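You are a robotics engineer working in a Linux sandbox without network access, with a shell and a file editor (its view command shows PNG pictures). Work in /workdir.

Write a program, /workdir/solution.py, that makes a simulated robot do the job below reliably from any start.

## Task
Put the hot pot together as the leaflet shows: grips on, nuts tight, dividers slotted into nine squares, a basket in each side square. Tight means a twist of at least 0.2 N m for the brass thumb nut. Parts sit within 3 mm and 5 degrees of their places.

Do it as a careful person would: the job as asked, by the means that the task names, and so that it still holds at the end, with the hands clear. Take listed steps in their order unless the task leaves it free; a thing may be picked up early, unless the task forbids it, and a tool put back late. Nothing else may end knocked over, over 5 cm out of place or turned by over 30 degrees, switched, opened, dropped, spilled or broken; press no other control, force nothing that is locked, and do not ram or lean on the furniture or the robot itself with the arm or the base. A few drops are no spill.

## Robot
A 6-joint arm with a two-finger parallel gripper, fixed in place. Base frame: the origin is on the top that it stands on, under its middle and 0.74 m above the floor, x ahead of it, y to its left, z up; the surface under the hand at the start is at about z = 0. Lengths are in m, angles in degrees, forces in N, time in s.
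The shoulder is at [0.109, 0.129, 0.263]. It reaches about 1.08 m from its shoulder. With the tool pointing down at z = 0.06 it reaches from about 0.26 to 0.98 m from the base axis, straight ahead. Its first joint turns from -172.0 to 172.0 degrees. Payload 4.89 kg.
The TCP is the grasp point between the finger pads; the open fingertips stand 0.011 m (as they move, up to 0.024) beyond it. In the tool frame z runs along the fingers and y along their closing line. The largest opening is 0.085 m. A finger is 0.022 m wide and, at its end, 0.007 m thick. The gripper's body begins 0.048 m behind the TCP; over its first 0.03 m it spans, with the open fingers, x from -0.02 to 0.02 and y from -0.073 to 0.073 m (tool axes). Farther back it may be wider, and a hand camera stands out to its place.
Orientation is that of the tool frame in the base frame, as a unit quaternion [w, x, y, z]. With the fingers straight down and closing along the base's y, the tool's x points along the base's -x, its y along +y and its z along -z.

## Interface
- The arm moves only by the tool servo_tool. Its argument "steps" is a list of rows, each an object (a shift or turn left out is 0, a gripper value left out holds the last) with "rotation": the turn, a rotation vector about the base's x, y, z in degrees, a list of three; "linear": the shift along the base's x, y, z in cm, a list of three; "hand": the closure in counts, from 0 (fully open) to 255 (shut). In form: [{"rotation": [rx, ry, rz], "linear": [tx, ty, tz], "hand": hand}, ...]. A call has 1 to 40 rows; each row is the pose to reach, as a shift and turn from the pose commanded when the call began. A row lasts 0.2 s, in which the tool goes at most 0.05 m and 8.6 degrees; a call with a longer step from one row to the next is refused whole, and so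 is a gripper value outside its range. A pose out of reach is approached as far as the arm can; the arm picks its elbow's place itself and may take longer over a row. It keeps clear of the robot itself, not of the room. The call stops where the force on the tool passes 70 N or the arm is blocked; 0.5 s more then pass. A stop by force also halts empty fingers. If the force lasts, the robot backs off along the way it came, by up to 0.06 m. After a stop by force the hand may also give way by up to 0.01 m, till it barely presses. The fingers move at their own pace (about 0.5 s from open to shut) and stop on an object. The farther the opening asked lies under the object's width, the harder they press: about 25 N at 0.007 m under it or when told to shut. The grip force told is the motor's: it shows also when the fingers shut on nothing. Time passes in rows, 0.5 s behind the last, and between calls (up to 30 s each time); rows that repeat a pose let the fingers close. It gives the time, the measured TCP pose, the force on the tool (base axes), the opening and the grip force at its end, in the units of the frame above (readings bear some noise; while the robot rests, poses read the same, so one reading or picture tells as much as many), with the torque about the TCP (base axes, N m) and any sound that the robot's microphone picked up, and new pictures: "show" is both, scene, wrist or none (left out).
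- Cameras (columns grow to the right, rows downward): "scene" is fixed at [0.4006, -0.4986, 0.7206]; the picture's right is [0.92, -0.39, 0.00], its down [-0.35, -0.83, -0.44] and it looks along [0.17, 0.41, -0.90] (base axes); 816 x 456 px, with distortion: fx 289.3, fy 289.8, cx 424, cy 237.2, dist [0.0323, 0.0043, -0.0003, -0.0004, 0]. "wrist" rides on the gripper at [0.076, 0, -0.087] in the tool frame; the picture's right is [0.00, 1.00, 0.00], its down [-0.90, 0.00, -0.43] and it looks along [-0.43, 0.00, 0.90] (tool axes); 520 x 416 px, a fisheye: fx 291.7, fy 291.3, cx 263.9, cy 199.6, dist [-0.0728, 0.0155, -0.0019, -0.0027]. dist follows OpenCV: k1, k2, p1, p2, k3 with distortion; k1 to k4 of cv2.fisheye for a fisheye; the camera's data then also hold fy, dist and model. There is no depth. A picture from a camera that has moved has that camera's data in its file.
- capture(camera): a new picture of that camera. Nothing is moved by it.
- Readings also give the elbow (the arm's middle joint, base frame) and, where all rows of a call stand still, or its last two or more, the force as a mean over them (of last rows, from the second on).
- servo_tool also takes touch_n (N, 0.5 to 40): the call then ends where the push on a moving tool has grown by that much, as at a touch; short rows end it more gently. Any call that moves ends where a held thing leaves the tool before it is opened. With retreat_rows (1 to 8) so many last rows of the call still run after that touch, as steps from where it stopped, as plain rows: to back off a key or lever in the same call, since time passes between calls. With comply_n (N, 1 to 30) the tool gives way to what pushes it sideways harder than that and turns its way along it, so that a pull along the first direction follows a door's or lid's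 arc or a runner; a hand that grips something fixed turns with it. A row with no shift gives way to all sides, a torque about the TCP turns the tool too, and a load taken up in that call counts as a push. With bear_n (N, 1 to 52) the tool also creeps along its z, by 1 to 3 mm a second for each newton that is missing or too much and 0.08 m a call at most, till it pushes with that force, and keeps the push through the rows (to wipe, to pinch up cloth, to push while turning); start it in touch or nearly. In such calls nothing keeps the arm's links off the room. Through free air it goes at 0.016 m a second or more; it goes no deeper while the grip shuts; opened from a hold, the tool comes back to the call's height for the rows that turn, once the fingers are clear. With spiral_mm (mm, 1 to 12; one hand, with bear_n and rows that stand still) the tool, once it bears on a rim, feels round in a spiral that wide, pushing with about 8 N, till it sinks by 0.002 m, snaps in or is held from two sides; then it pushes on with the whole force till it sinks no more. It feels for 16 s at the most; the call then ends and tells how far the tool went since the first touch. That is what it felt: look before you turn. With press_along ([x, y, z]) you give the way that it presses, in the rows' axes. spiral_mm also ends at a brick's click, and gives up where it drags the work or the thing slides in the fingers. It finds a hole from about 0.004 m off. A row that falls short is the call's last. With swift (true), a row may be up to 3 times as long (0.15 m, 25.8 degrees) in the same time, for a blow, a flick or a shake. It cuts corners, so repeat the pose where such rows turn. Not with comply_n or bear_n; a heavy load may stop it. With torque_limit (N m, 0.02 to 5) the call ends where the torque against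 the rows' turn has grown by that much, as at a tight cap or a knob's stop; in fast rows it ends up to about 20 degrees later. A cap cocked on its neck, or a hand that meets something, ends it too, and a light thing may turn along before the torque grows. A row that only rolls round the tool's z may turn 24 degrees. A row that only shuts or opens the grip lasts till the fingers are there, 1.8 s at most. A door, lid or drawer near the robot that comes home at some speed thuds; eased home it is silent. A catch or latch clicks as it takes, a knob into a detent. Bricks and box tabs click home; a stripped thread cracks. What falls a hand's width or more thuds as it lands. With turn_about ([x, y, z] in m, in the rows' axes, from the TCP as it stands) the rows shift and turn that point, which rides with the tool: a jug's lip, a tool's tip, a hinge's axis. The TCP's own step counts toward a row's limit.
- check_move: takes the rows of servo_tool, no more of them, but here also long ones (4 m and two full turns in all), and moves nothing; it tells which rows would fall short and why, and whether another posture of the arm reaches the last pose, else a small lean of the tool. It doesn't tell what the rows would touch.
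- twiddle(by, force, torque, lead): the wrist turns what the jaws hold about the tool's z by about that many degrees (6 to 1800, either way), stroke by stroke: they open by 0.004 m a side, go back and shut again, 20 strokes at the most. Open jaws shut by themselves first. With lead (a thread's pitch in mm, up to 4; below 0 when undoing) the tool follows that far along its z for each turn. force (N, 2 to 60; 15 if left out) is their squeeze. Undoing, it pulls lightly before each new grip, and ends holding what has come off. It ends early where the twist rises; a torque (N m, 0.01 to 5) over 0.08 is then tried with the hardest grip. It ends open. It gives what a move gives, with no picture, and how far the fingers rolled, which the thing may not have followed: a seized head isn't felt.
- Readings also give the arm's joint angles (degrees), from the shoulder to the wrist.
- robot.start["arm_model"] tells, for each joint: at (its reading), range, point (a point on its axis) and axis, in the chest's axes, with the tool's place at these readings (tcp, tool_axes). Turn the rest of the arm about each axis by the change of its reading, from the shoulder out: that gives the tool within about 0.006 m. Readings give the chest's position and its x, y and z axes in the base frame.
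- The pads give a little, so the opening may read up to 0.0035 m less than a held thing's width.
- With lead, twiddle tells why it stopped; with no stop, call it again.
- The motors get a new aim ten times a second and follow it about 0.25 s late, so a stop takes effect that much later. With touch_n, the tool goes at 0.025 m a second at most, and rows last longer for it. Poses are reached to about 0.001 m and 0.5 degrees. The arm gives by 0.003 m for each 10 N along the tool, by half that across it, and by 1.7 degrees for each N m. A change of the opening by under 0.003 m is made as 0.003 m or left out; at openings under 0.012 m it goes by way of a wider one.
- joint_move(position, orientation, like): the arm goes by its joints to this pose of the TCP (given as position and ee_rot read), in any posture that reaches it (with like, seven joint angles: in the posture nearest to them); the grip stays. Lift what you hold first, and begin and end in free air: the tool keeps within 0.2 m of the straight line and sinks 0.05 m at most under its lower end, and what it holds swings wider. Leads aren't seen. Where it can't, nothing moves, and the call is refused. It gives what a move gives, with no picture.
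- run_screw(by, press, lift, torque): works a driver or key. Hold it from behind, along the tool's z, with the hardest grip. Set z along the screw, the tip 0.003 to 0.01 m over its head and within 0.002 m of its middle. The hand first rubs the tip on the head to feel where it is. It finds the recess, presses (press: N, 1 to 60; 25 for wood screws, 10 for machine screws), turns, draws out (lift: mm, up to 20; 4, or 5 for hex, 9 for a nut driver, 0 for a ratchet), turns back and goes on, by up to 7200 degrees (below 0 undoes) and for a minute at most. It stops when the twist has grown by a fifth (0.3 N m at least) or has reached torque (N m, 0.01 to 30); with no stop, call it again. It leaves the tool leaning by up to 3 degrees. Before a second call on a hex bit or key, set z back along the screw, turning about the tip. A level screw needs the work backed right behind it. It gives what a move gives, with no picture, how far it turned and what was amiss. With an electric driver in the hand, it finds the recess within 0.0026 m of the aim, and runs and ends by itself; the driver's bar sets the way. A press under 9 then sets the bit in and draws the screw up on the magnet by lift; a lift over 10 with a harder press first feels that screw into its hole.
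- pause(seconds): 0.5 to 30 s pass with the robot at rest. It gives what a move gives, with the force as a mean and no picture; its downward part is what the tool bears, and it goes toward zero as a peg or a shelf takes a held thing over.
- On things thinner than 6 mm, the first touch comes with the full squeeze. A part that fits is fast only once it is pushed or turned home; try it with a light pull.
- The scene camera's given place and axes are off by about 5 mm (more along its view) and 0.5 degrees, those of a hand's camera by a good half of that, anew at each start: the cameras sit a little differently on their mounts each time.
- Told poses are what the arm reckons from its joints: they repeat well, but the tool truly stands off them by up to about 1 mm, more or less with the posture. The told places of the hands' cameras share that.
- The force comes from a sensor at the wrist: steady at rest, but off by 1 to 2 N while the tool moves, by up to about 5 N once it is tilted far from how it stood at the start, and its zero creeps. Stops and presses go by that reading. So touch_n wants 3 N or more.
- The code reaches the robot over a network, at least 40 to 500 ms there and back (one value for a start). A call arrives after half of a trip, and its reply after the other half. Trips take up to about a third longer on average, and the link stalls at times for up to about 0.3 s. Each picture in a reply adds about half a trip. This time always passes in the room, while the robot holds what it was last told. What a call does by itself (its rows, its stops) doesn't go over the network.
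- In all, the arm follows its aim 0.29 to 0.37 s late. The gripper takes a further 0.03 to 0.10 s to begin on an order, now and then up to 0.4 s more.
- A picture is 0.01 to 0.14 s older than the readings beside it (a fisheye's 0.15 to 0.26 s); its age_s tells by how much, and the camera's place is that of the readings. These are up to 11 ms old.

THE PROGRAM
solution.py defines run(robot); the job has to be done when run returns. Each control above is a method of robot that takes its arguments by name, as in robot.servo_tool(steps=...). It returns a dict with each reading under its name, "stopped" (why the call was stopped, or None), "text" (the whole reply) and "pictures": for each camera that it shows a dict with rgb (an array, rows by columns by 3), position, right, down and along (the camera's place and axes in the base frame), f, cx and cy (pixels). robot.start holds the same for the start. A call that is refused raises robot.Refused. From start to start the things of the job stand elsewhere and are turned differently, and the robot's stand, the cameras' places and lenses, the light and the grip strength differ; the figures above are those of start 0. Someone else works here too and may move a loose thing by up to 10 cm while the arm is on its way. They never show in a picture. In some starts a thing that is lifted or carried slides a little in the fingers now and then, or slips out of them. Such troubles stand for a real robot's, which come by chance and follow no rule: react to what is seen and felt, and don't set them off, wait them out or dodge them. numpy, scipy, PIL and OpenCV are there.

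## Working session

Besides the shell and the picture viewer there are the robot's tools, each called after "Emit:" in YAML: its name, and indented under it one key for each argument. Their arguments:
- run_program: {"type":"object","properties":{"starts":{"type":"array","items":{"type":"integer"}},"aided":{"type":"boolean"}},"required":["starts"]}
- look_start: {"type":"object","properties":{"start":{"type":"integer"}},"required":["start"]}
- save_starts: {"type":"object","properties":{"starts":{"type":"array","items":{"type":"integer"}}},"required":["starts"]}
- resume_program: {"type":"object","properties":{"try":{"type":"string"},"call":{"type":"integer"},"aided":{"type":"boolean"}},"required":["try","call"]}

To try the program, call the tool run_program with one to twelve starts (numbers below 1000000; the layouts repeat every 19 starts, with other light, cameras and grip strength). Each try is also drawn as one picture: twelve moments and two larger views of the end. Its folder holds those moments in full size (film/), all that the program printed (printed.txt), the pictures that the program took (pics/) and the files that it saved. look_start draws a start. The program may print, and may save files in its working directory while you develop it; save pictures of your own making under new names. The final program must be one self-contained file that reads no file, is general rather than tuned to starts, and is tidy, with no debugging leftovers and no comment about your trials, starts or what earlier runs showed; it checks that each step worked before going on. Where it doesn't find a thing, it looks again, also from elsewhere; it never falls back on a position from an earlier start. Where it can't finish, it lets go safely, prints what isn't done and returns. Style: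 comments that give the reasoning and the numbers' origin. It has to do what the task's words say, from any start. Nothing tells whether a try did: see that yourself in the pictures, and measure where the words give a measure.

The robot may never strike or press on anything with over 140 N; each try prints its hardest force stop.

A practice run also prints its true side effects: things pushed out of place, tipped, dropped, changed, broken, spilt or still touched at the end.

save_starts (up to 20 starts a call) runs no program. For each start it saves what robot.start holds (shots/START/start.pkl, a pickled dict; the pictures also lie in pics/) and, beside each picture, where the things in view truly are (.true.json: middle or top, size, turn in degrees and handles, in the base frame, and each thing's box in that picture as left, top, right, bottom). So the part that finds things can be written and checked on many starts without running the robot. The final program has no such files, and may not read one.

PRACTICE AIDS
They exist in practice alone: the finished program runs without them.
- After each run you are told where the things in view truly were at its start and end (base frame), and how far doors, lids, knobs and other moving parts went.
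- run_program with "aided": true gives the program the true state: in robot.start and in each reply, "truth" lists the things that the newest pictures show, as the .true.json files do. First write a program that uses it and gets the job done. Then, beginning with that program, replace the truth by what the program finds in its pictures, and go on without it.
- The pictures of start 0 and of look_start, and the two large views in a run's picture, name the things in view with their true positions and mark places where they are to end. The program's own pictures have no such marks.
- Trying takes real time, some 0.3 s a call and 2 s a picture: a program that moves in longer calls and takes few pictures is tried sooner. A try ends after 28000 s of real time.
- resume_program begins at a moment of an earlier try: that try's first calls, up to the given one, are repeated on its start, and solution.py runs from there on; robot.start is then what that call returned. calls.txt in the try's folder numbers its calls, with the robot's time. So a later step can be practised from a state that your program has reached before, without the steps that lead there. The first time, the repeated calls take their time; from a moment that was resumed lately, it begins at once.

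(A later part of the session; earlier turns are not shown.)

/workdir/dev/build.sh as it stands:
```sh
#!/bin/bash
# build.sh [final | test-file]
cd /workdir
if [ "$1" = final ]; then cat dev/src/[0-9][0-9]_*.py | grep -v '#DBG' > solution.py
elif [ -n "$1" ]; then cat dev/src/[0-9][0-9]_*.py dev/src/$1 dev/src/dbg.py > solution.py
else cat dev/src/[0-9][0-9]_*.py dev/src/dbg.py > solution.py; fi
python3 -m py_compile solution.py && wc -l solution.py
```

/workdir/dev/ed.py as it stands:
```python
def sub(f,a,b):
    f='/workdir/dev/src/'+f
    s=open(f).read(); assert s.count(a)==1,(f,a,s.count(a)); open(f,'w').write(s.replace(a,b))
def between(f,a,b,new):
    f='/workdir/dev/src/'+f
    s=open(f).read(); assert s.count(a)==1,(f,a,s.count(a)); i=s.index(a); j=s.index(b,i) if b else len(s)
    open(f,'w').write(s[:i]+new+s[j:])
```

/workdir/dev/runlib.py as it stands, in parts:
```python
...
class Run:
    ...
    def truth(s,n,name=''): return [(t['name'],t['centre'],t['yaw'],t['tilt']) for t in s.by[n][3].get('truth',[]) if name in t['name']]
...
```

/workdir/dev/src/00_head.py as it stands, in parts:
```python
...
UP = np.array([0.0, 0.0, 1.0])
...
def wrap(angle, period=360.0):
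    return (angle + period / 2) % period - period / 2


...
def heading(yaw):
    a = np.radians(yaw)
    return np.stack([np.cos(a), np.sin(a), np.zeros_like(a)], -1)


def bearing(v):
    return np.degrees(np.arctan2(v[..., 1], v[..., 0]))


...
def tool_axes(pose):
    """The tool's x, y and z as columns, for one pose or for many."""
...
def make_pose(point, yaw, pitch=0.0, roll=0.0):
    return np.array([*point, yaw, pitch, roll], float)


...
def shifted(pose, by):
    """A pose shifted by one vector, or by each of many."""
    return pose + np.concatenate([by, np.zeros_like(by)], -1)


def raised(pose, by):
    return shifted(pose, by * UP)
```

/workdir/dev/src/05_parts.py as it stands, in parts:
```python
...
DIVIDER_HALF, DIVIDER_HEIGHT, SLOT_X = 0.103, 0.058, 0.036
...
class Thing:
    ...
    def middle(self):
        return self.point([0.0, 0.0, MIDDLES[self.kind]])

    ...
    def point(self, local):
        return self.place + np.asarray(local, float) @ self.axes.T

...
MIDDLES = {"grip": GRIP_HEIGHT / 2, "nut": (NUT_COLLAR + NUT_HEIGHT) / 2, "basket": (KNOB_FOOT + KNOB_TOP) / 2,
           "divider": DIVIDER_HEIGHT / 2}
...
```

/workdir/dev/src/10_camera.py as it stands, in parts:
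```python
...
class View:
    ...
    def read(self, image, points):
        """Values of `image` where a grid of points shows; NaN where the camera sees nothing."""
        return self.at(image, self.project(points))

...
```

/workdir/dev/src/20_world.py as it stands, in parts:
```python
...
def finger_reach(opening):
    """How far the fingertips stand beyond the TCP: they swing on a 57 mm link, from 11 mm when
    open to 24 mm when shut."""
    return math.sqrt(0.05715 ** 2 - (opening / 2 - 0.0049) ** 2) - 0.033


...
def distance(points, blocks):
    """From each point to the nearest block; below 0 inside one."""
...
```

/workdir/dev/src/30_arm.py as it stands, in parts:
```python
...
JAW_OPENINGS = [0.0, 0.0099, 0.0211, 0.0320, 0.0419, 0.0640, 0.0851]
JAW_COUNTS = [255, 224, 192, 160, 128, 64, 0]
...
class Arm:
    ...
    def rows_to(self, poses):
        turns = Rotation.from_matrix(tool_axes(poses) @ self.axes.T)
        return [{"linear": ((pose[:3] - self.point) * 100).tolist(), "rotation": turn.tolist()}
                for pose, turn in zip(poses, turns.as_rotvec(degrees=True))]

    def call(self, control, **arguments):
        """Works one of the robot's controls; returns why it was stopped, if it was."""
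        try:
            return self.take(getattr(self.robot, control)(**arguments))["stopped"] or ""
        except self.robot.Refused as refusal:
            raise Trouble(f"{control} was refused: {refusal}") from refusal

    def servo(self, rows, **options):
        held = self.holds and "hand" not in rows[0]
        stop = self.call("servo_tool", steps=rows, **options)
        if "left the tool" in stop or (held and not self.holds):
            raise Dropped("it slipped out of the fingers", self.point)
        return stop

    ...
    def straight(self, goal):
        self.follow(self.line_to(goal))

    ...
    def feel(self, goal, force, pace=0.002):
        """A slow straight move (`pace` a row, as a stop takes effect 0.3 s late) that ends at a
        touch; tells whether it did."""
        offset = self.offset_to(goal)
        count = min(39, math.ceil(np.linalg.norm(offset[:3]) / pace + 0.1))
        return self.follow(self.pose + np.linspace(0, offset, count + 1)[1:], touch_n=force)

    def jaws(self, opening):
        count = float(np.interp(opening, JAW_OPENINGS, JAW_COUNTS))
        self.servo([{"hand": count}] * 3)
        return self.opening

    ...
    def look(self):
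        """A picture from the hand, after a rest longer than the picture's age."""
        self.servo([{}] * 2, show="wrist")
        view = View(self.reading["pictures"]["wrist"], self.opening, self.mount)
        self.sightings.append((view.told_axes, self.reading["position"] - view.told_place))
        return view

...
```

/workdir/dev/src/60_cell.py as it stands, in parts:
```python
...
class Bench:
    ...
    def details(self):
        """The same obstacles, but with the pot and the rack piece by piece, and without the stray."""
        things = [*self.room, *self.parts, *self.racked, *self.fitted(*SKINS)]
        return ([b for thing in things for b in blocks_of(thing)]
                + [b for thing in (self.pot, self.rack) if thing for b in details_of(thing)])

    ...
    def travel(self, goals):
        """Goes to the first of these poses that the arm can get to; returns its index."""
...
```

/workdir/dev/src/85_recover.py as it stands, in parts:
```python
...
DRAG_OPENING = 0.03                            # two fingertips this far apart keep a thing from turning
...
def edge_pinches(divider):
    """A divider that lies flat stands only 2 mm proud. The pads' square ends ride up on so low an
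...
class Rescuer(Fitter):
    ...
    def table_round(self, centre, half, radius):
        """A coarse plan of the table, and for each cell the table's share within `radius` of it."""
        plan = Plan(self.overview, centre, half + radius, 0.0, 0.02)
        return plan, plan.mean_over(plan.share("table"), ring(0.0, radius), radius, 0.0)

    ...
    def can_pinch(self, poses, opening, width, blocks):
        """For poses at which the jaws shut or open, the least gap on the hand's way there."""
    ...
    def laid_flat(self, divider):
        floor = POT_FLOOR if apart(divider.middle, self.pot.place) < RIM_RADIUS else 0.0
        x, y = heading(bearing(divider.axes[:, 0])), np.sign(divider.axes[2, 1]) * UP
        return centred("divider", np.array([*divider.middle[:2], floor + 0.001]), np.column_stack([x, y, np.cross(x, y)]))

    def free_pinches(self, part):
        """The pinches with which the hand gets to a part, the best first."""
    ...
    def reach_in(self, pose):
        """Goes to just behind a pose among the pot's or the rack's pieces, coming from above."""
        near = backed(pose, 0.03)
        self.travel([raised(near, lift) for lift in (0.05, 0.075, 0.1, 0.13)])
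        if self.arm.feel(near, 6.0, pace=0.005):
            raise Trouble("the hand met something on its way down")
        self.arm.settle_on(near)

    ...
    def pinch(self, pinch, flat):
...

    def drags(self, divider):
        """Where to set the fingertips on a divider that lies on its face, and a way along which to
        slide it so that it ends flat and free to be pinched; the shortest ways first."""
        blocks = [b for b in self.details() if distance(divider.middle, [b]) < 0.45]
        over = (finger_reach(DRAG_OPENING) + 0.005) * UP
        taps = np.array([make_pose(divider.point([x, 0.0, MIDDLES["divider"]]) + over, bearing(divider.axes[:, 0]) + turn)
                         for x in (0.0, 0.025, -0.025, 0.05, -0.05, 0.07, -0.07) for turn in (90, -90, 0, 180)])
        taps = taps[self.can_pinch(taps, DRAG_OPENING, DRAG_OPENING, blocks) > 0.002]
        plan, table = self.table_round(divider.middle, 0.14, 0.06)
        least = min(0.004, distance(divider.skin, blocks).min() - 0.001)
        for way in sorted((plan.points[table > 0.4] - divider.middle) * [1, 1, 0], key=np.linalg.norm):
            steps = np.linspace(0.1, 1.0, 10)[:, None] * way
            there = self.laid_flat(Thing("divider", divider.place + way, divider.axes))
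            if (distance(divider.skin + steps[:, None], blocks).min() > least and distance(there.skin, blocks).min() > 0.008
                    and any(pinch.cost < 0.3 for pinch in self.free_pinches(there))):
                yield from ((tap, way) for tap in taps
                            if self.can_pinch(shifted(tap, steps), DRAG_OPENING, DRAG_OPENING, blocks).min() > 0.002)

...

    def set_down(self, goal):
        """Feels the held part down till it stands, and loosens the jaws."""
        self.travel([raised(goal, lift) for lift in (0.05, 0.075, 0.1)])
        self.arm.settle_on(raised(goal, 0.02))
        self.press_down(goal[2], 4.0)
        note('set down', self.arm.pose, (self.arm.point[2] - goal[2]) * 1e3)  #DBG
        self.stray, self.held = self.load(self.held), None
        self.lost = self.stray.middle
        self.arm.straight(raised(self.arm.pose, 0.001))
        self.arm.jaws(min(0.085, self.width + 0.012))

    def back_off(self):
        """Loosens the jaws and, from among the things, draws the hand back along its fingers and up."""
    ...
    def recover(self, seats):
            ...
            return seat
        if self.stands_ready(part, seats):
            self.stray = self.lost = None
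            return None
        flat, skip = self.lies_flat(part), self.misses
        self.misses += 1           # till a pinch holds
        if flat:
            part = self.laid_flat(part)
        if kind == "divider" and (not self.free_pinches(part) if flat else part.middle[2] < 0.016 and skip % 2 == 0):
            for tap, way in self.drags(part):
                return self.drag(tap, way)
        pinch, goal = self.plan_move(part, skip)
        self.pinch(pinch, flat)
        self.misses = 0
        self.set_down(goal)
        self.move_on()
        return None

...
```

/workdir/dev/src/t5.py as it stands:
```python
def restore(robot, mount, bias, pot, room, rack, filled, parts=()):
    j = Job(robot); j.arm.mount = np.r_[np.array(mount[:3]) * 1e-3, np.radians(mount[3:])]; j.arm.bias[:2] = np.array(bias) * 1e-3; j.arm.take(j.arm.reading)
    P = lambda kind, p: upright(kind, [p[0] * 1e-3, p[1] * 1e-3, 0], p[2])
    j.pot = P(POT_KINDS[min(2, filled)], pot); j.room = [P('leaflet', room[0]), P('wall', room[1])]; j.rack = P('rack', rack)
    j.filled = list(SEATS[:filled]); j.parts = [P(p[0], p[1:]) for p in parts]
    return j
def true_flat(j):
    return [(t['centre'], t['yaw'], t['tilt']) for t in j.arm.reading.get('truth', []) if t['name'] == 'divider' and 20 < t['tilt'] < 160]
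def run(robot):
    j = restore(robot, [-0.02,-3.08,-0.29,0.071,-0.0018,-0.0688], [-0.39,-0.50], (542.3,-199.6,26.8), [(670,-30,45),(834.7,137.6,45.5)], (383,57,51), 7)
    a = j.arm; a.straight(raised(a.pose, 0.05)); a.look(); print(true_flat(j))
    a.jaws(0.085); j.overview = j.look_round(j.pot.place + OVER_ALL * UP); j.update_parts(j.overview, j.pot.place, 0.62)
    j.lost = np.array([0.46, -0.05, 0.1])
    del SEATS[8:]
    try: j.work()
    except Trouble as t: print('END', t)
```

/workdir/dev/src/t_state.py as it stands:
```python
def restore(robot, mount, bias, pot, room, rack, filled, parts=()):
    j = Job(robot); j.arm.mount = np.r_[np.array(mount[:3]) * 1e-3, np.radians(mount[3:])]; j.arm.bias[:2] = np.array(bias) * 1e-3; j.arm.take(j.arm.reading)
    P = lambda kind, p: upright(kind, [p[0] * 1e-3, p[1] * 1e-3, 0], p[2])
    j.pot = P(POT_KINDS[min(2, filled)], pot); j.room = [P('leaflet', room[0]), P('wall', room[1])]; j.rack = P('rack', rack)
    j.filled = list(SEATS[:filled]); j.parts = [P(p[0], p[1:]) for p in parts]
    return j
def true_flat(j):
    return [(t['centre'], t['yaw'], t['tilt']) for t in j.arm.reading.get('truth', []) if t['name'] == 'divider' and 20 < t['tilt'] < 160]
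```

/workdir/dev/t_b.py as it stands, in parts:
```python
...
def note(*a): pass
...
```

```bash
cd /workdir; for r in 035 036; do grep -E 'rack rack|located|shut|STOP|drag|TROUBLE|stage|pinch|lift|set down|anew|lowered|aside' runs/${r}_start62/log.txt | cut -c1-170 | head -32; echo; done; python3 - <<'EOF'
exec(open('/workdir/dev/runlib.py').read())
for q in ('035','036'):
  r=Run(q+'_start62')
  for n in sorted(r.png)[::6]: print(n,[t[1:] for t in r.truth(n,'divider') if 20<t[3]<170 or 'rack' in t[0]])
EOF
```

```text
[12 1062.5] rack rack[383.0,57.0,0.0 yaw 51.00 tilt 0.0,0.0]
[33 1125.0] rack rack[383.0,57.0,0.0 yaw 51.00 tilt 0.0,0.0]
[33 1125.0] located divider[476.1,13.8,1.6 yaw 61.42 tilt -0.0,57.3] 89.92
[33 1125.0] stage 1 20 6
[43 1154.8]   STOP servo_tool stopped in row 4: touch (0.4998 -0.0053 0.0224) (-0.1 -0.6 1.2) 0.066
[43 1154.8] pinch [  0.5   -0.     0.02  64.67 -12.     0.  ] 0.058 [-10.79  29.    17.84]
[44 1156.5] shut 0.058 0.0512 0.3 [  0.5   -0.     0.02  64.7  -11.66  -0.05] (-0.8 0.8 6.2)
[44 1156.5] TROUBLE the jaws shut to 51.2 mm, which is no divider
[59 1195.6] located divider[476.3,13.6,1.6 yaw 68.18 tilt 0.0,-57.3] 90.1
[59 1195.6] stage 1 20 7
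[68 1222.6]   STOP servo_tool stopped in row 4: touch (0.4991 -0.005 0.0225) (-0.2 0 1.2) 0.066
[68 1222.6] pinch [   0.5    -0.      0.02 -115.32   12.      0.  ] 0.058 [ 10.79 -29.    17.84]
[69 1224.3] shut 0.058 0.0512 1 [   0.5    -0.      0.02 -115.08   12.     -0.26] (0.3 1.3 5.8)
[69 1224.3] TROUBLE the jaws shut to 51.2 mm, which is no divider
[83 1257.8] located divider[480.4,12.9,2.0 yaw 76.07 tilt 0.1,-57.3] 90.26
[83 1257.8] stage 1 20 7
[93 1289.9]   STOP servo_tool stopped in row 3: touch (0.5029 -0.0071 0.0224) (-0.5 0.1 1) 0.066
[93 1289.9] pinch [   0.5    -0.01    0.02 -117.83   12.      0.  ] 0.058 [ 10.79 -29.    17.84]
[94 1291.7] shut 0.058 0.0515 1.5 [   0.5    -0.01    0.02 -117.66   11.66   -0.19] (-0.5 3.1 6.4)
[94 1291.7] TROUBLE the jaws shut to 51.5 mm, which is no divider
[108 1325.2] located divider[482.9,12.6,1.6 yaw 31.18 tilt -0.1,57.3] 89.84
[108 1325.2] stage 1 19 7
[117 1351.8]   STOP servo_tool stopped in row 3: touch (0.506 -0.0055 0.023) (0.2 -0.5 0.9) 0.066
[117 1351.8] pinch [  0.51  -0.     0.02  60.63 -20.     0.  ] 0.058 [-10.66  29.    17.88]
[118 1353.6] shut 0.058 0.0512 0.9 [  0.51  -0.     0.02  60.54 -19.9   -0.42] (0.9 0.2 5.4)
[118 1353.6] TROUBLE the jaws shut to 51.2 mm, which is no divider
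[133 1391.7] located divider[480.7,13.6,1.4 yaw 36.79 tilt -0.1,57.3] 89.84
[133 1391.7] stage 1 20 8
[141 1417.2]   STOP servo_tool stopped in row 15: touch (0.5067 0.0002 0.0289) (-1.5 0 2.1) 0.066
[141 1417.2] TROUBLE the fingers met something short of the part
[155 1449.7] located divider[480.7,13.7,1.5 yaw 30.47 tilt -0.1,57.3] 89.91
[155 1449.7] stage 1 20 8

[12 1211.6] rack rack[383.0,57.0,0.0 yaw 51.00 tilt 0.0,0.0]
[33 1275.5] rack rack[383.0,57.0,0.0 yaw 51.00 tilt 0.0,0.0]
[33 1275.5] located divider[467.2,14.2,1.5 yaw -120.58 tilt 0.0,57.3] 90.09
[33 1275.5] stage 1 9 5
[43 1306.7]   STOP servo_tool stopped in row 4: touch (0.4858 -0.0133 0.022) (-0.3 0.3 1.6) 0.066
[43 1306.7] pinch [  0.49  -0.01   0.02  62.56 -12.     0.  ] 0.058 [-18.62  29.    16.18]
[44 1308.5] shut 0.058 0.0505 1.8 [  0.49  -0.01   0.02  62.58 -12.01  -0.58] (0.6 -1.5 5.8)
[44 1308.5] TROUBLE the jaws shut to 50.5 mm, which is no divider
[59 1347.8] located divider[465.4,15.5,1.6 yaw -267.23 tilt 0.1,-57.3] 90.19
[59 1347.8] TROUBLE the hand cannot get at the divider where it lies
[71 1386.2] located divider[465.3,15.7,1.6 yaw 46.54 tilt -0.1,-57.3] 90.2
[71 1386.2] TROUBLE the hand cannot get at the divider where it lies
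[82 1418.5] located divider[465.4,15.5,1.7 yaw -79.37 tilt -0.1,57.3] 90.08
[82 1418.5] TROUBLE the hand cannot get at the divider where it lies
[94 1456.3] located divider[465.4,15.6,1.7 yaw 66.63 tilt 0.0,-57.3] 90.15
[94 1456.3] TROUBLE the hand cannot get at the divider where it lies
[106 1493.7] located divider[465.3,15.6,1.7 yaw -255.84 tilt 0.1,-57.3] 90.14
[106 1493.7] TROUBLE the hand cannot get at the divider where it lies
[118 1531.7] located divider[465.4,15.7,1.7 yaw 74.78 tilt 0.1,-57.3] 90.27
[118 1531.7] TROUBLE the hand cannot get at the divider where it lies
[129 1563.8] located divider[465.3,15.7,1.7 yaw 89.80 tilt 0.1,-57.3] 90.15
[129 1563.8] TROUBLE the hand cannot get at the divider where it lies
[141 1601.4] located divider[465.4,15.6,1.9 yaw -268.50 tilt 0.2,-57.3] 90.28
[141 1601.4] TROUBLE the hand cannot get at the divider where it lies

2 [([0.502, 0.001, 0.001], 65.0, 90), ([0.389, 0.055, 0.014], -40.0, 0)]
17 [([0.502, 0.001, 0.001], 65.0, 90), ([0.389, 0.055, 0.014], -40.0, 0)]
30 [([0.502, 0.001, 0.001], 65.0, 90), ([0.389, 0.055, 0.014], -40.0, 0)]
59 [([0.502, 0.001, 0.001], 65.0, 90), ([0.389, 0.055, 0.014], -40.0, 0)]
100 [([0.508, -0.002, 0.001], 61.0, 90), ([0.395, 0.051, 0.014], -40.0, 0)]
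126 [([0.505, -0.001, 0.001], 61.0, 90), ([0.396, 0.051, 0.014], -40.0, 0)]
151 [([0.505, -0.001, 0.001], 61.0, 90), ([0.395, 0.051, 0.014], -40.0, 0)]
178 [([0.505, -0.001, 0.001], 61.0, 90), ([0.394, 0.052, 0.014], -40.0, 0)]
203 [([0.505, -0.001, 0.001], 61.0, 90), ([0.392, 0.052, 0.014], -39.0, 0)]
2 [([0.492, 0.0, 0.001], 63.0, 90), ([0.383, 0.057, 0.014], -39.0, 0)]
17 [([0.492, 0.0, 0.001], 63.0, 90), ([0.383, 0.057, 0.014], -39.0, 0)]
30 [([0.492, 0.0, 0.001], 63.0, 90), ([0.383, 0.057, 0.014], -39.0, 0)]
59 [([0.49, 0.002, 0.001], 62.0, 90), ([0.383, 0.057, 0.014], -39.0, 0)]
74 [([0.49, 0.002, 0.001], 62.0, 90), ([0.383, 0.057, 0.014], -39.0, 0)]
87 [([0.49, 0.002, 0.001], 62.0, 90), ([0.383, 0.057, 0.014], -39.0, 0)]
101 [([0.49, 0.002, 0.001], 62.0, 90), ([0.383, 0.057, 0.014], -39.0, 0)]
115 [([0.49, 0.002, 0.001], 62.0, 90), ([0.383, 0.057, 0.014], -39.0, 0)]
129 [([0.49, 0.002, 0.001], 62.0, 90), ([0.383, 0.057, 0.014], -39.0, 0)]
```

```bash
cd /workdir/dev; cat > /tmp/e5.py <<'EOF'
exec(open('/workdir/dev/ed.py').read())
between('85_recover.py','    def drags(self','    def set_down','''    def room_round(self, divider):
        """The gap that the hand would keep on pinching the edges of a divider laid flat here."""
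        options = edge_pinches(self.laid_flat(divider))
        poses = np.array([pinch.pose for pinch in options if pinch.cost < 0.3])
        return self.can_pinch(poses, options[0].opening, options[0].width, self.details()).max()

    def drags(self, divider):
        """Where to set the fingertips on a divider that lies on its face, and the steps in which to
        slide it into the open: first along itself, if need be, and then straight; the shortest first.
        It may graze things on the way."""
        blocks = [b for b in self.details() if distance(divider.middle, [b]) < 0.45]
        yaw, over = bearing(divider.axes[:, 0]), (finger_reach(DRAG_OPENING) + 0.005) * UP
        taps = np.array([make_pose(divider.point([x, 0.0, MIDDLES["divider"]]) + over, yaw + turn)
                         for x in (0.0, 0.025, -0.025, 0.05, -0.05, 0.07, -0.07) for turn in (90, -90, 0, 180)])
        taps = taps[self.can_pinch(taps, DRAG_OPENING, DRAG_OPENING, blocks) > 0.002]
        plan, table = self.table_round(divider.middle, 0.18, 0.06)
        least = min(0.0, distance(divider.skin, blocks).min()) - 0.002
        for way in sorted((plan.points[table > 0.4] - divider.middle) * [1, 1, 0], key=np.linalg.norm):
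            there = Thing("divider", divider.place + way, divider.axes)
            if distance(self.laid_flat(there).skin, blocks).min() < 0.005 or self.room_round(there) < 0.02:
                continue
            for corner in (way / 2, *(along * heading(yaw) for along in (0.03, -0.03, 0.07, -0.07, 0.12, -0.12))):
                steps = np.vstack([np.linspace(0.0, corner, 18), np.linspace(corner, way, 18)])
                if distance(divider.skin + steps[:, None], blocks).min() > least:
                    yield from ((tap, steps) for tap in taps
                                if self.can_pinch(shifted(tap, steps), DRAG_OPENING, DRAG_OPENING, blocks).min() > 0.002)

    def drag(self, tap, steps):
        """Slides the stray divider under the pads, which hold better on it than it does on the table."""
        self.arm.jaws(DRAG_OPENING)
        self.reach_in(tap)
        self.arm.feel(raised(tap, -0.01), 4.0)
        self.stray.place += steps[-1]
        self.arm.servo(self.arm.rows_to(shifted(self.arm.pose, steps)), bear_n=10.0)
        note('dragged', steps[17] * 1e3, steps[-1] * 1e3, self.arm.pose, self.arm.reading['ft_force'])  #DBG
        self.back_off()

''')
sub('85_recover.py','''        if kind == "divider" and (not self.free_pinches(part) if flat else part.middle[2] < 0.016 and skip % 2 == 0):
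            for tap, way in self.drags(part):
                return self.drag(tap, way)
''','''        # What a divider lies against may have been moved by its fall, so the hand wants room to spare.
        if kind == "divider" and (self.room_round(part) < 0.012 if flat else part.middle[2] < 0.016 and skip % 2 == 0):
            for tap, steps in self.drags(part):
                return self.drag(tap, steps)
''')
EOF
python3 /tmp/e5.py; ./build.sh t5.py
```

```text
2533 solution.py
```

Emit:
resume_program:
  try: "033_start62"
  call: 346
  aided: true

```text
start 62: the program ran to its end; ended at 1644 s after 167 calls; force stops 2, the hardest at 98 N; side effects: none; picture: runs/037_start62/film.png
truly, at the start (base frame, m): hot pot middle [0.541, -0.203, 0.042], turned 27.0 degrees; divider middle [0.344, 0.094, 0.039], turned 49.0 degrees; divider middle [0.374, 0.068, 0.039], turned 49.0 degrees; divider middle [0.404, 0.042, 0.039], turned 49.0 degrees; divider middle [0.435, 0.016, 0.039], turned 49.0 degrees; dipping basket middle [0.643, -0.389, 0.055], turned 133.0 degrees; dipping basket middle [0.871, -0.219, 0.055], turned -169.0 degrees; dipping basket middle [0.549, -0.556, 0.055], turned 23.0 degrees; dipping basket middle [0.671, -0.493, 0.055], turned -6.0 degrees; wooden grip middle [0.893, -0.333, 0.007], turned -90.0 degrees; wooden grip middle [0.773, -0.312, 0.007], turned 123.0 degrees; brass thumb nut middle [0.791, -0.522, 0.007], turned -145.0 degrees; brass thumb nut middle [0.692, -0.338, 0.007], turned 13.0 degrees; divider rack middle [0.389, 0.055, 0.014], turned -41.0 degrees; leaflet middle [0.741, 0.036, 0.133], turned -46.0 degrees
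truly, at the end (base frame, m): hot pot middle [0.542, -0.2, 0.042], turned 27.0 degrees; divider middle [0.526, -0.168, 0.033], turned 27.0 degrees; divider middle [0.558, -0.232, 0.033], turned 27.0 degrees; divider middle [0.574, -0.184, 0.033], turned -63.0 degrees; divider middle [0.51, -0.217, 0.033], turned 117.0 degrees; dipping basket middle [0.643, -0.389, 0.055], turned 133.0 degrees; dipping basket middle [0.871, -0.219, 0.055], turned -169.0 degrees; dipping basket middle [0.549, -0.556, 0.055], turned 23.0 degrees; dipping basket middle [0.671, -0.493, 0.055], turned -6.0 degrees; wooden grip middle [0.411, -0.267, 0.065], turned -153.0 degrees; wooden grip middle [0.671, -0.133, 0.065], turned -153.0 degrees; brass thumb nut middle [0.672, -0.134, 0.079], turned -126.0 degrees; brass thumb nut middle [0.411, -0.266, 0.079], turned 2.0 degrees; leaflet middle [0.746, 0.039, 0.133], turned -47.0 degrees; divider rack middle [0.381, 0.057, 0.014], turned -40.0 degrees
[([0.492, 0.0, 0.001], 63.0, 90)]
Setback: it slipped out of the fingers
```

```bash
cd /workdir; for r in 037; do grep -E 'located|shut|STOP|drag|TROUBLE|stage|pinch|lift|set down|anew|lowered|aside|SOUND' runs/${r}_start62/log.txt | cut -c1-220 | head -42; echo; done; python3 - <<'EOF'
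exec(open('/workdir/dev/runlib.py').read())
for q in ('037',):
  r=Run(q+'_start62')
  for n in sorted(r.png)[::3]: print(n,[t[1:] for t in r.truth(n,'divider') if 20<t[3]<170 or 'rack' in t[0]])
EOF
```

```text
[33 1275.0] located divider[467.2,14.0,1.5 yaw -210.41 tilt 0.1,-57.3] 90
[41 1302.2]   STOP servo_tool stopped in row 20: touch (0.5158 0.0441 0.0254) (-0.8 0.5 1.9) 0.03
[42 1310.3] dragged [ -55.3 -106.5    0. ] [-200. -220.   -0.] [  0.32  -0.17   0.03 -27.29  -0.05  -0.22] (1.3 1.1 6.5)
[57 1352.3] located divider[275.8,-185.7,1.4 yaw -100.45 tilt -0.1,57.3] 90.24
[57 1352.3] stage 1 24 7
[64 1374.3]   STOP servo_tool stopped in row 6: touch (0.3037 -0.1955 0.0195) (-1.2 0.1 1.8) 0.066
[64 1374.3] pinch [  0.3   -0.2    0.02 237.78 -12.     0.  ] 0.058 [-10.79 -29.    17.84]
[65 1376.0]   STOP servo_tool stopped in row 3: the force on the tool passed its limit at 98 N (the readings are from after the stop) (0.3029 -0.1955 0.0229) (-2.1 1.9 1.7) 0.0581
[65 1376.0] shut 0.058 0.0581 32.3 [   0.3    -0.2     0.02 -121.91  -12.05    0.41] (-2.1 1.9 1.7)
[65 1376.0] lift [ 0.  0. 20.]
[67 1383.6]   STOP servo_tool stopped in row 16: the held thing left the tool (0.3033 -0.1956 0.1126) (-1.5 0.3 1.3) 0.0512
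[67 1383.6]   SOUND (heard: thud)
[67 1383.6] TROUBLE it slipped out of the fingers
[82 1424.5] located divider[276.6,-186.4,1.3 yaw -98.69 tilt -0.1,-57.3] 89.85
[82 1424.5] stage 1 24 8
[91 1451.6]   STOP servo_tool stopped in row 6: touch (0.2979 -0.2078 0.0194) (-0.5 0.1 2.3) 0.0663
[91 1451.6] pinch [   0.3    -0.21    0.02 -122.06   12.      0.  ] 0.058 [ 10.79 -29.    17.84]
[92 1453.0]   STOP servo_tool stopped in row 1: the force on the tool passed its limit at 70 N (the readings are from after the stop) (0.2978 -0.2078 0.0218) (-0.8 0.2 0.5) 0.0581
[92 1453.0] shut 0.058 0.0581 33.2 [   0.3    -0.21    0.02 -121.91   11.35    0.13] (-0.8 0.2 0.5)
[92 1453.0] lift [ 0.  0. 20.]
[101 1478.7]   STOP servo_tool stopped in row 14: touch (0.5013 -0.1045 0.0913) (-0.7 -0.4 2) 0.0581
[101 1478.7] lowered -1.096 (-0.7 -0.4 2)
[101 1478.7] set down [ 0.5  -0.1   0.09 26.99 12.14  0.08] -1.096
[118 1521.1] located divider[509.3,-132.8,71.7 yaw -147.52 tilt 0.0,-57.3] 90.42
[118 1521.1] stage 0 245 6
[126 1544.4] pinch [ 0.52 -0.05  0.08 26.85  0.04 60.42] 0.002 [50.    0.   68.02]
[127 1546.1] shut 0.002 0.0076 41.8 [ 0.52 -0.05  0.08 26.82  0.07 61.48] (1.7 -1.3 8.4)
[127 1546.1] lift [ 0.  0. 20.]
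[136 1571.7]   STOP servo_tool stopped in row 11: touch (0.3472 -0.5133 0.0724) (-1.4 0.1 0.5) 0.002
[136 1571.7] lowered 4.383 (-1.4 0.1 0.5)
[137 1573.2]   STOP servo_tool stopped in row 3: touch (0.3472 -0.5135 0.0712) (-1.1 0.4 -0.2) 0.002
[137 1573.2] lowered 3.183 (-1.1 0.4 -0.2)
[137 1573.2] set down [   0.35   -0.51    0.07 -120.1     0.24    0.27] 3.183
[146 1589.1] shut 0.002 0.002 35.4 [   0.37   -0.47    0.06 -120.28  -24.83   -0.14] (-2.5 0.7 1.7)
[147 1590.5] anew -0.375 0.9699
[155 1613.6]   STOP servo_tool stopped in row 39: touch (0.5116 -0.2207 0.0605) (-1.8 -0.4 -0.5) 0.002
[155 1613.6] lowered -0.6848 (-1.8 -0.4 -0.5)
[155 1613.6] aside 0.7229
[160 1627.0]   STOP servo_tool stopped in row 21: touch (0.5076 -0.2167 0.0858) (-1.2 0.5 2) 0
[160 1627.0] lowered -0.1396 (-1.2 0.5 2)

2 [([0.492, 0.0, 0.001], 63.0, 90), ([0.383, 0.057, 0.014], -39.0, 0)]
10 [([0.492, 0.0, 0.001], 63.0, 90)]
17 [([0.492, 0.0, 0.001], 63.0, 90), ([0.383, 0.057, 0.014], -39.0, 0)]
24 [([0.492, 0.0, 0.001], 63.0, 90), ([0.383, 0.057, 0.014], -39.0, 0)]
30 [([0.492, 0.0, 0.001], 63.0, 90), ([0.383, 0.057, 0.014], -39.0, 0)]
50 [([0.3, -0.202, 0.001], 58.0, 90), ([0.381, 0.057, 0.014], -40.0, 0)]
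57 [([0.3, -0.202, 0.001], 58.0, 90), ([0.381, 0.057, 0.014], -40.0, 0)]
77 [([0.301, -0.202, 0.001], 58.0, 90), ([0.381, 0.057, 0.014], -40.0, 0)]
109 [([0.496, -0.107, 0.071], -153.0, 90), ([0.381, 0.057, 0.014], -40.0, 0)]
116 [([0.496, -0.107, 0.071], -153.0, 90), ([0.381, 0.057, 0.014], -40.0, 0)]
150 [([0.381, 0.057, 0.014], -40.0, 0)]
```

```bash
cd /workdir/dev; cat > /tmp/e6.py <<'EOF'
exec(open('/workdir/dev/ed.py').read())
between('30_arm.py','    def jaws(self','''        note('shut',''','''    def jaws(self, *openings):
        counts = np.interp([*openings, openings[-1], openings[-1]], JAW_OPENINGS, JAW_COUNTS)
        self.servo([{"hand": float(count)} for count in counts])

    def shut_on(self, width, over):
        """Shuts the jaws and tells whether they stop on a thing this wide, or up to `over` wider.
        From wide open the fingertips swing down fast, and could ram the table. So on a wide thing
        they go in the gripper's smallest steps, to 7 mm under its width, which gives the full squeeze."""
        self.jaws(*np.arange(width - 0.007, self.opening - 0.003, 0.0035)[::-1] if width > 0.04 else [0.0])
''')
EOF
python3 /tmp/e6.py; grep -n "= self.arm.jaws\|return self.arm.jaws" src/[0-9]*.py; cat src/t_state.py > src/t5.py; cat >> src/t5.py <<'EOF'
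def run(robot):
    j = restore(robot, [-0.02,-3.08,-0.29,0.071,-0.0018,-0.0688], [-0.39,-0.50], (542.3,-199.6,26.8), [(670,-30,45),(834.7,137.6,45.5)], (383,57,51), 7)
    a = j.arm; a.look(); print(true_flat(j))
    def raw(rows, **o): return a.call('servo_tool', steps=rows, **o)
    for pitch, side in [(-12, 0), (12, 0), (-12, 0.002), (-12, 0.006), (-20, 0), (-12, 0)]:
        c, yaw, _ = true_flat(j)[0]; yaw = wrap(yaw, 180)
        pose = make_pose(np.array([c[0], c[1], 0.002]) + side * heading(yaw + 90), yaw, pitch)
        pose = shifted(pose, -tool_axes(pose) @ [math.copysign(0.011, pitch), 0.0, finger_reach(DIVIDER_HEIGHT)])
        a.jaws(0.066); j.travel([raised(pose, 0.08)]); a.straight(raised(pose, 0.004)); a.feel(raised(pose, -0.008), 3.0, pace=0.001)
        t0 = a.reading['clock']; ok = a.shut_on(0.058, 0.008); w = a.opening; g = a.reading['grip_force']; f = a.reading['ft_force'][2]; st = a.reading['stopped']; tt = a.reading['clock'] - t0
        raw([{'linear': [0, 0, 0.5 * i]} for i in range(1, 4)]); t0 = a.reading['clock']; log = []
        for k in range(5):
            stop = raw([{'linear': [math.sin(i * math.pi / 4) * 1.5, 0, 0]} for i in range(1, 17)])
            if stop or not a.holds: break
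        t = a.reading['clock'] - t0; o = a.opening
        raw([{}] * 2, show='wrist')
        print(pitch, side, ok, st, tt, 'closed %.1f f %.1f grip %.1f| after %.1f s: %.1f' % (w * 1e3, f, g, t, o * 1e3), stop[:8], true_flat(j), 'z %.1f' % (a.point[2] * 1e3 - pose[2] * 1e3))
        raw([{'linear': [0, 0, -0.2 * i]} for i in range(1, 8)], touch_n=3.0); raw([{'linear': [0, 0, 0.1]}] * 2); a.jaws(0.07); a.straight(raised(a.pose, 0.09)); a.look()
EOF
./build.sh t5.py
```

```text
2542 solution.py
```

Emit:
resume_program:
  try: "037_start62"
  call: 403
  aided: true

```text
start 62: the program ran to its end; ended at 1585 s after 94 calls; force stops 5, the hardest at 96 N; side effects: none; picture: runs/038_start62/film.png
truly, at the start (base frame, m): hot pot middle [0.541, -0.203, 0.042], turned 27.0 degrees; divider middle [0.344, 0.094, 0.039], turned 49.0 degrees; divider middle [0.374, 0.068, 0.039], turned 49.0 degrees; divider middle [0.404, 0.042, 0.039], turned 49.0 degrees; divider middle [0.435, 0.016, 0.039], turned 49.0 degrees; dipping basket middle [0.643, -0.389, 0.055], turned 133.0 degrees; dipping basket middle [0.871, -0.219, 0.055], turned -169.0 degrees; dipping basket middle [0.549, -0.556, 0.055], turned 23.0 degrees; dipping basket middle [0.671, -0.493, 0.055], turned -6.0 degrees; wooden grip middle [0.893, -0.333, 0.007], turned -90.0 degrees; wooden grip middle [0.773, -0.312, 0.007], turned 123.0 degrees; brass thumb nut middle [0.791, -0.522, 0.007], turned -145.0 degrees; brass thumb nut middle [0.692, -0.338, 0.007], turned 13.0 degrees; divider rack middle [0.389, 0.055, 0.014], turned -41.0 degrees; leaflet middle [0.741, 0.036, 0.133], turned -46.0 degrees
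truly, at the end (base frame, m): hot pot middle [0.542, -0.2, 0.042], turned 27.0 degrees; divider middle [0.526, -0.168, 0.033], turned 27.0 degrees; divider middle [0.558, -0.232, 0.033], turned 27.0 degrees; divider middle [0.574, -0.184, 0.033], turned -63.0 degrees; divider middle [0.303, -0.209, 0.001], turned 58.0 degrees; dipping basket middle [0.643, -0.389, 0.055], turned 133.0 degrees; dipping basket middle [0.871, -0.219, 0.055], turned -169.0 degrees; dipping basket middle [0.549, -0.556, 0.055], turned 23.0 degrees; dipping basket middle [0.671, -0.493, 0.055], turned -6.0 degrees; wooden grip middle [0.411, -0.267, 0.065], turned -153.0 degrees; wooden grip middle [0.671, -0.133, 0.065], turned -153.0 degrees; brass thumb nut middle [0.672, -0.134, 0.079], turned -127.0 degrees; brass thumb nut middle [0.411, -0.266, 0.079], turned 2.0 degrees; divider rack middle [0.381, 0.057, 0.014], turned -40.0 degrees
[([0.3, -0.202, 0.001], 58.0, 90)]
-12 0 True stopped in row 6: the force on the tool passed its limit at 95 N (the readings are from after the stop); the commanded pose is now the measured one 3.3999999999998636 closed 58.1 f -1.3 grip 31.1| after 20.8 s: 58.1  [([0.3, -0.201, 0.017], 58.0, 90)] z 14.5
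12 0 True stopped in row 6: the force on the tool passed its limit at 85 N (the readings are from after the stop); the commanded pose is now the measured one 2.3999999999998636 closed 58.1 f 2.7 grip 31.4| after 12.0 s: 52.5 stopped  [([0.315, -0.206, 0.001], 59.0, 90)] z 14.0
-12 0.002 True stopped in row 5: the force on the tool passed its limit at 82 N (the readings are from after the stop); the commanded pose is now the measured one 2.400000000000091 closed 58.1 f -0.5 grip 30.7| after 20.7 s: 58.1  [([0.314, -0.205, 0.016], 59.0, 90)] z 13.6
-12 0.006 False None 2.7000000000000455 closed 49.5 f 9.6 grip 3.2| after 4.2 s: 52.1  [([0.31, -0.204, 0.001], 59.0, 90)] z 12.3
-20 0 True stopped in row 6: the force on the tool passed its limit at 96 N (the readings are from after the stop); the commanded pose is now the measured one 2.900000000000091 closed 58.1 f -2.1 grip 33.7| after 4.0 s: 51.5 stopped  [([0.303, -0.209, 0.001], 58.0, 90)] z 14.0
-12 0 True stopped in row 5: the force on the tool passed its limit at 96 N (the readings are from after the stop); the commanded pose is now the measured one 2.0 closed 58.1 f -1.2 grip 34.5| after 20.8 s: 58.1  [([0.303, -0.209, 0.017], 58.0, 90)] z 14.3
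```

```bash
cd /workdir/dev; cat src/t_state.py > src/t5.py; cat >> src/t5.py <<'EOF'
def run(robot):
    j = restore(robot, [-0.02,-3.08,-0.29,0.071,-0.0018,-0.0688], [-0.39,-0.50], (542.3,-199.6,26.8), [(670,-30,45),(834.7,137.6,45.5)], (383,57,51), 7)
    a = j.arm; a.look(); print(true_flat(j))
    def raw(rows, **o): return a.call('servo_tool', steps=rows, **o)
    def J(*w):
        try: a.jaws(*w)
        except Trouble: pass
        s = a.reading['stopped'] or ''; s = s[s.find('limit at'):][:14] if s else ''
        return '%.1f z%.1f f%.1f g%.0f %s|' % (a.opening * 1e3, a.point[2] * 1e3, a.reading['ft_force'][2], a.reading['grip_force'], s)
    for pitch, mode in [(-12, 0), (-12, 0), (-20, 0), (-12, 1), (-12, 1), (-20, 1), (-12, 2), (-12, 2), (-20, 2)]:
        c, yaw, _ = true_flat(j)[0]; yaw = wrap(yaw, 180)
        pose = make_pose(np.array([c[0], c[1], 0.002]), yaw, pitch)
        pose = shifted(pose, -tool_axes(pose) @ [math.copysign(0.011, pitch), 0.0, finger_reach(DIVIDER_HEIGHT)])
        a.jaws(0.066); j.travel([raised(pose, 0.08)]); a.straight(raised(pose, 0.004)); a.feel(raised(pose, -0.008), 3.0, pace=0.001)
        log = ['t%.1f' % (a.point[2] * 1e3)]
        if mode == 0:
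            log += [J(0.0625), J(0.059), J(0.0555)]; raw([{'linear': [0, 0, 0.5]}] * 2); log += [J(0.051)]
        elif mode == 1:
            log += [J(0.0625), J(0.059)]; raw([{'linear': [0, 0, 0.2]}] * 3); log += [J(0.059), J(0.0555), J(0.051)]
        else:
            raw([{'linear': [0, 0, 0.22]}] * 3); log += [J(0.066), J(0.0625, 0.059, 0.0555, 0.051)]
        raw([{'linear': [0, 0, 0.5 * i]} for i in range(1, 4)]); t0 = a.reading['clock']
        for k in range(5):
            stop = raw([{'linear': [math.sin(i * math.pi / 4) * 1.5, 0, 0]} for i in range(1, 17)])
            if stop or not a.holds: break
        t = a.reading['clock'] - t0; o = a.opening
        raw([{}] * 2, show='wrist')
        print(pitch, mode, *log, 'after %.1f s: %.1f' % (t, o * 1e3))
        raw([{'linear': [0, 0, -0.2 * i]} for i in range(1, 12)], touch_n=3.0); raw([{'linear': [0, 0, 0.1]}] * 2); J(0.07); a.straight(raised(a.pose, 0.09)); a.look()
EOF
./build.sh t5.py
```

```text
2553 solution.py
```

Emit:
resume_program:
  try: "037_start62"
  call: 403
  aided: true

```text
start 62: the program ran to its end; ended at 1776 s after 180 calls; force stops 3, the hardest at 82 N; side effects: none; picture: runs/039_start62/film.png
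truly, at the start (base frame, m): hot pot middle [0.541, -0.203, 0.042], turned 27.0 degrees; divider middle [0.344, 0.094, 0.039], turned 49.0 degrees; divider middle [0.374, 0.068, 0.039], turned 49.0 degrees; divider middle [0.404, 0.042, 0.039], turned 49.0 degrees; divider middle [0.435, 0.016, 0.039], turned 49.0 degrees; dipping basket middle [0.643, -0.389, 0.055], turned 133.0 degrees; dipping basket middle [0.871, -0.219, 0.055], turned -169.0 degrees; dipping basket middle [0.549, -0.556, 0.055], turned 23.0 degrees; dipping basket middle [0.671, -0.493, 0.055], turned -6.0 degrees; wooden grip middle [0.893, -0.333, 0.007], turned -90.0 degrees; wooden grip middle [0.773, -0.312, 0.007], turned 123.0 degrees; brass thumb nut middle [0.791, -0.522, 0.007], turned -145.0 degrees; brass thumb nut middle [0.692, -0.338, 0.007], turned 13.0 degrees; divider rack middle [0.389, 0.055, 0.014], turned -41.0 degrees; leaflet middle [0.741, 0.036, 0.133], turned -46.0 degrees
truly, at the end (base frame, m): hot pot middle [0.542, -0.2, 0.042], turned 27.0 degrees; divider middle [0.526, -0.168, 0.033], turned 27.0 degrees; divider middle [0.558, -0.232, 0.033], turned 27.0 degrees; divider middle [0.574, -0.184, 0.033], turned -63.0 degrees; divider middle [0.302, -0.203, 0.001], turned 59.0 degrees; dipping basket middle [0.643, -0.389, 0.055], turned 133.0 degrees; dipping basket middle [0.871, -0.219, 0.055], turned -169.0 degrees; dipping basket middle [0.549, -0.556, 0.055], turned 23.0 degrees; dipping basket middle [0.671, -0.493, 0.055], turned -6.0 degrees; wooden grip middle [0.411, -0.267, 0.065], turned -153.0 degrees; wooden grip middle [0.671, -0.133, 0.065], turned -153.0 degrees; brass thumb nut middle [0.672, -0.134, 0.079], turned -127.0 degrees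; brass thumb nut middle [0.411, -0.266, 0.079], turned 2.0 degrees; divider rack middle [0.381, 0.057, 0.014], turned -40.0 degrees
[([0.3, -0.202, 0.001], 58.0, 90)]
-12 0 t19.3 62.0 z20.2 f5.2 g1 | 59.1 z20.9 f6.7 g1 | 58.1 z22.3 f1.3 g20 limit at 78 N | 58.1 z25.9 f-1.1 g32 | after 20.8 s: 58.1
-12 0 t19.6 62.7 z20.0 f3.1 g0 | 58.4 z21.1 f6.8 g2 | 58.1 z22.0 f0.6 g19 limit at 74 N | 58.1 z26.1 f-0.8 g33 | after 4.1 s: 51.5
-20 0 t20.4 62.7 z21.0 f2.7 g0 | 58.7 z21.8 f6.4 g1 | 58.1 z22.1 f-2.3 g18 limit at 82 N | 58.1 z26.8 f-1.3 g32 | after 20.7 s: 58.1
-12 1 t19.5 63.4 z20.2 f2.9 g0 | 59.1 z21.1 f6.7 g0 | 59.1 z21.2 f1.3 g0 | 58.1 z21.6 f1.1 g20 | 58.1 z21.7 f0.3 g32 | after 20.7 s: 58.1
-12 1 t19.3 62.7 z20.1 f3.1 g0 | 58.4 z21.1 f8.5 g1 | 58.1 z21.2 f1.3 g0 | 58.1 z21.4 f5.0 g20 | 58.1 z22.0 f0.7 g33 | after 20.8 s: 58.1
-20 1 t20.4 62.7 z21.0 f2.7 g1 | 59.1 z21.7 f6.5 g1 | 58.7 z22.5 f-0.6 g0 | 57.8 z22.6 f-0.8 g20 | 57.8 z22.4 f-0.2 g26 | after 21.0 s: 58.1
-12 2 t19.4 66.0 z21.5 f0.6 g0 | 58.1 z21.6 f0.6 g32 | after 20.7 s: 58.1
-12 2 t19.3 66.0 z21.3 f0.2 g0 | 58.1 z21.4 f0.6 g32 | after 20.8 s: 58.1
-20 2 t20.1 66.0 z22.0 f0.6 g0 | 58.1 z22.2 f1.1 g32 | after 4.1 s: 51.5
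```

```bash
cd /workdir; ls dev/src runs | tail -80; wc -l dev/src/*.py; cat dev/build.sh
```

```text
011_start36
011_start37
012_start39
012_start42
012_start45
012_start50
012_start53
012_start54
012_start56
013_start3
014_start3
015_start3
016_start0
016_start3
017_start3
018_start1
018_start10
018_start11
018_start12
018_start13
018_start2
018_start4
018_start5
018_start6
018_start7
018_start8
018_start9
019_start13
019_start14
019_start15
019_start16
019_start17
019_start18
020_start13
020_start14
020_start18
020_start38
020_start40
020_start41
021_start41
021_start43
021_start44
021_start46
021_start47
021_start48
021_start49
021_start51
021_start52
021_start55
022_start38
022_start40
022_start7
022_start9
023_start16
023_start38
024_start57
024_start58
024_start59
024_start60
024_start61
024_start62
024_start63
024_start64
024_start65
024_start66
025_start62
026_start62
027_start57
028_start0
029_start57
030_start62
031_start62
032_start62
033_start62
034_start62
035_start62
036_start62
037_start62
038_start62
039_start62
   100 dev/src/00_head.py
    95 dev/src/05_parts.py
   101 dev/src/10_camera.py
   147 dev/src/20_world.py
   197 dev/src/30_arm.py
   156 dev/src/40_find.py
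   186 dev/src/50_measure.py
   237 dev/src/55_fallen.py
   185 dev/src/60_cell.py
   310 dev/src/70_take.py
   188 dev/src/80_put.py
   448 dev/src/85_recover.py
   109 dev/src/90_job.py
    57 dev/src/dbg.py
    22 dev/src/t1.py
    11 dev/src/t2.py
    12 dev/src/t3.py
    44 dev/src/t4.py
    37 dev/src/t5.py
    16 dev/src/t6.py
     8 dev/src/t_state.py
  2666 total
#!/bin/bash
# build.sh [final | test-file]
cd /workdir
if [ "$1" = final ]; then cat dev/src/[0-9][0-9]_*.py | grep -v '#DBG' > solution.py
elif [ -n "$1" ]; then cat dev/src/[0-9][0-9]_*.py dev/src/$1 dev/src/dbg.py > solution.py
else cat dev/src/[0-9][0-9]_*.py dev/src/dbg.py > solution.py; fi
python3 -m py_compile solution.py && wc -l solution.py
```

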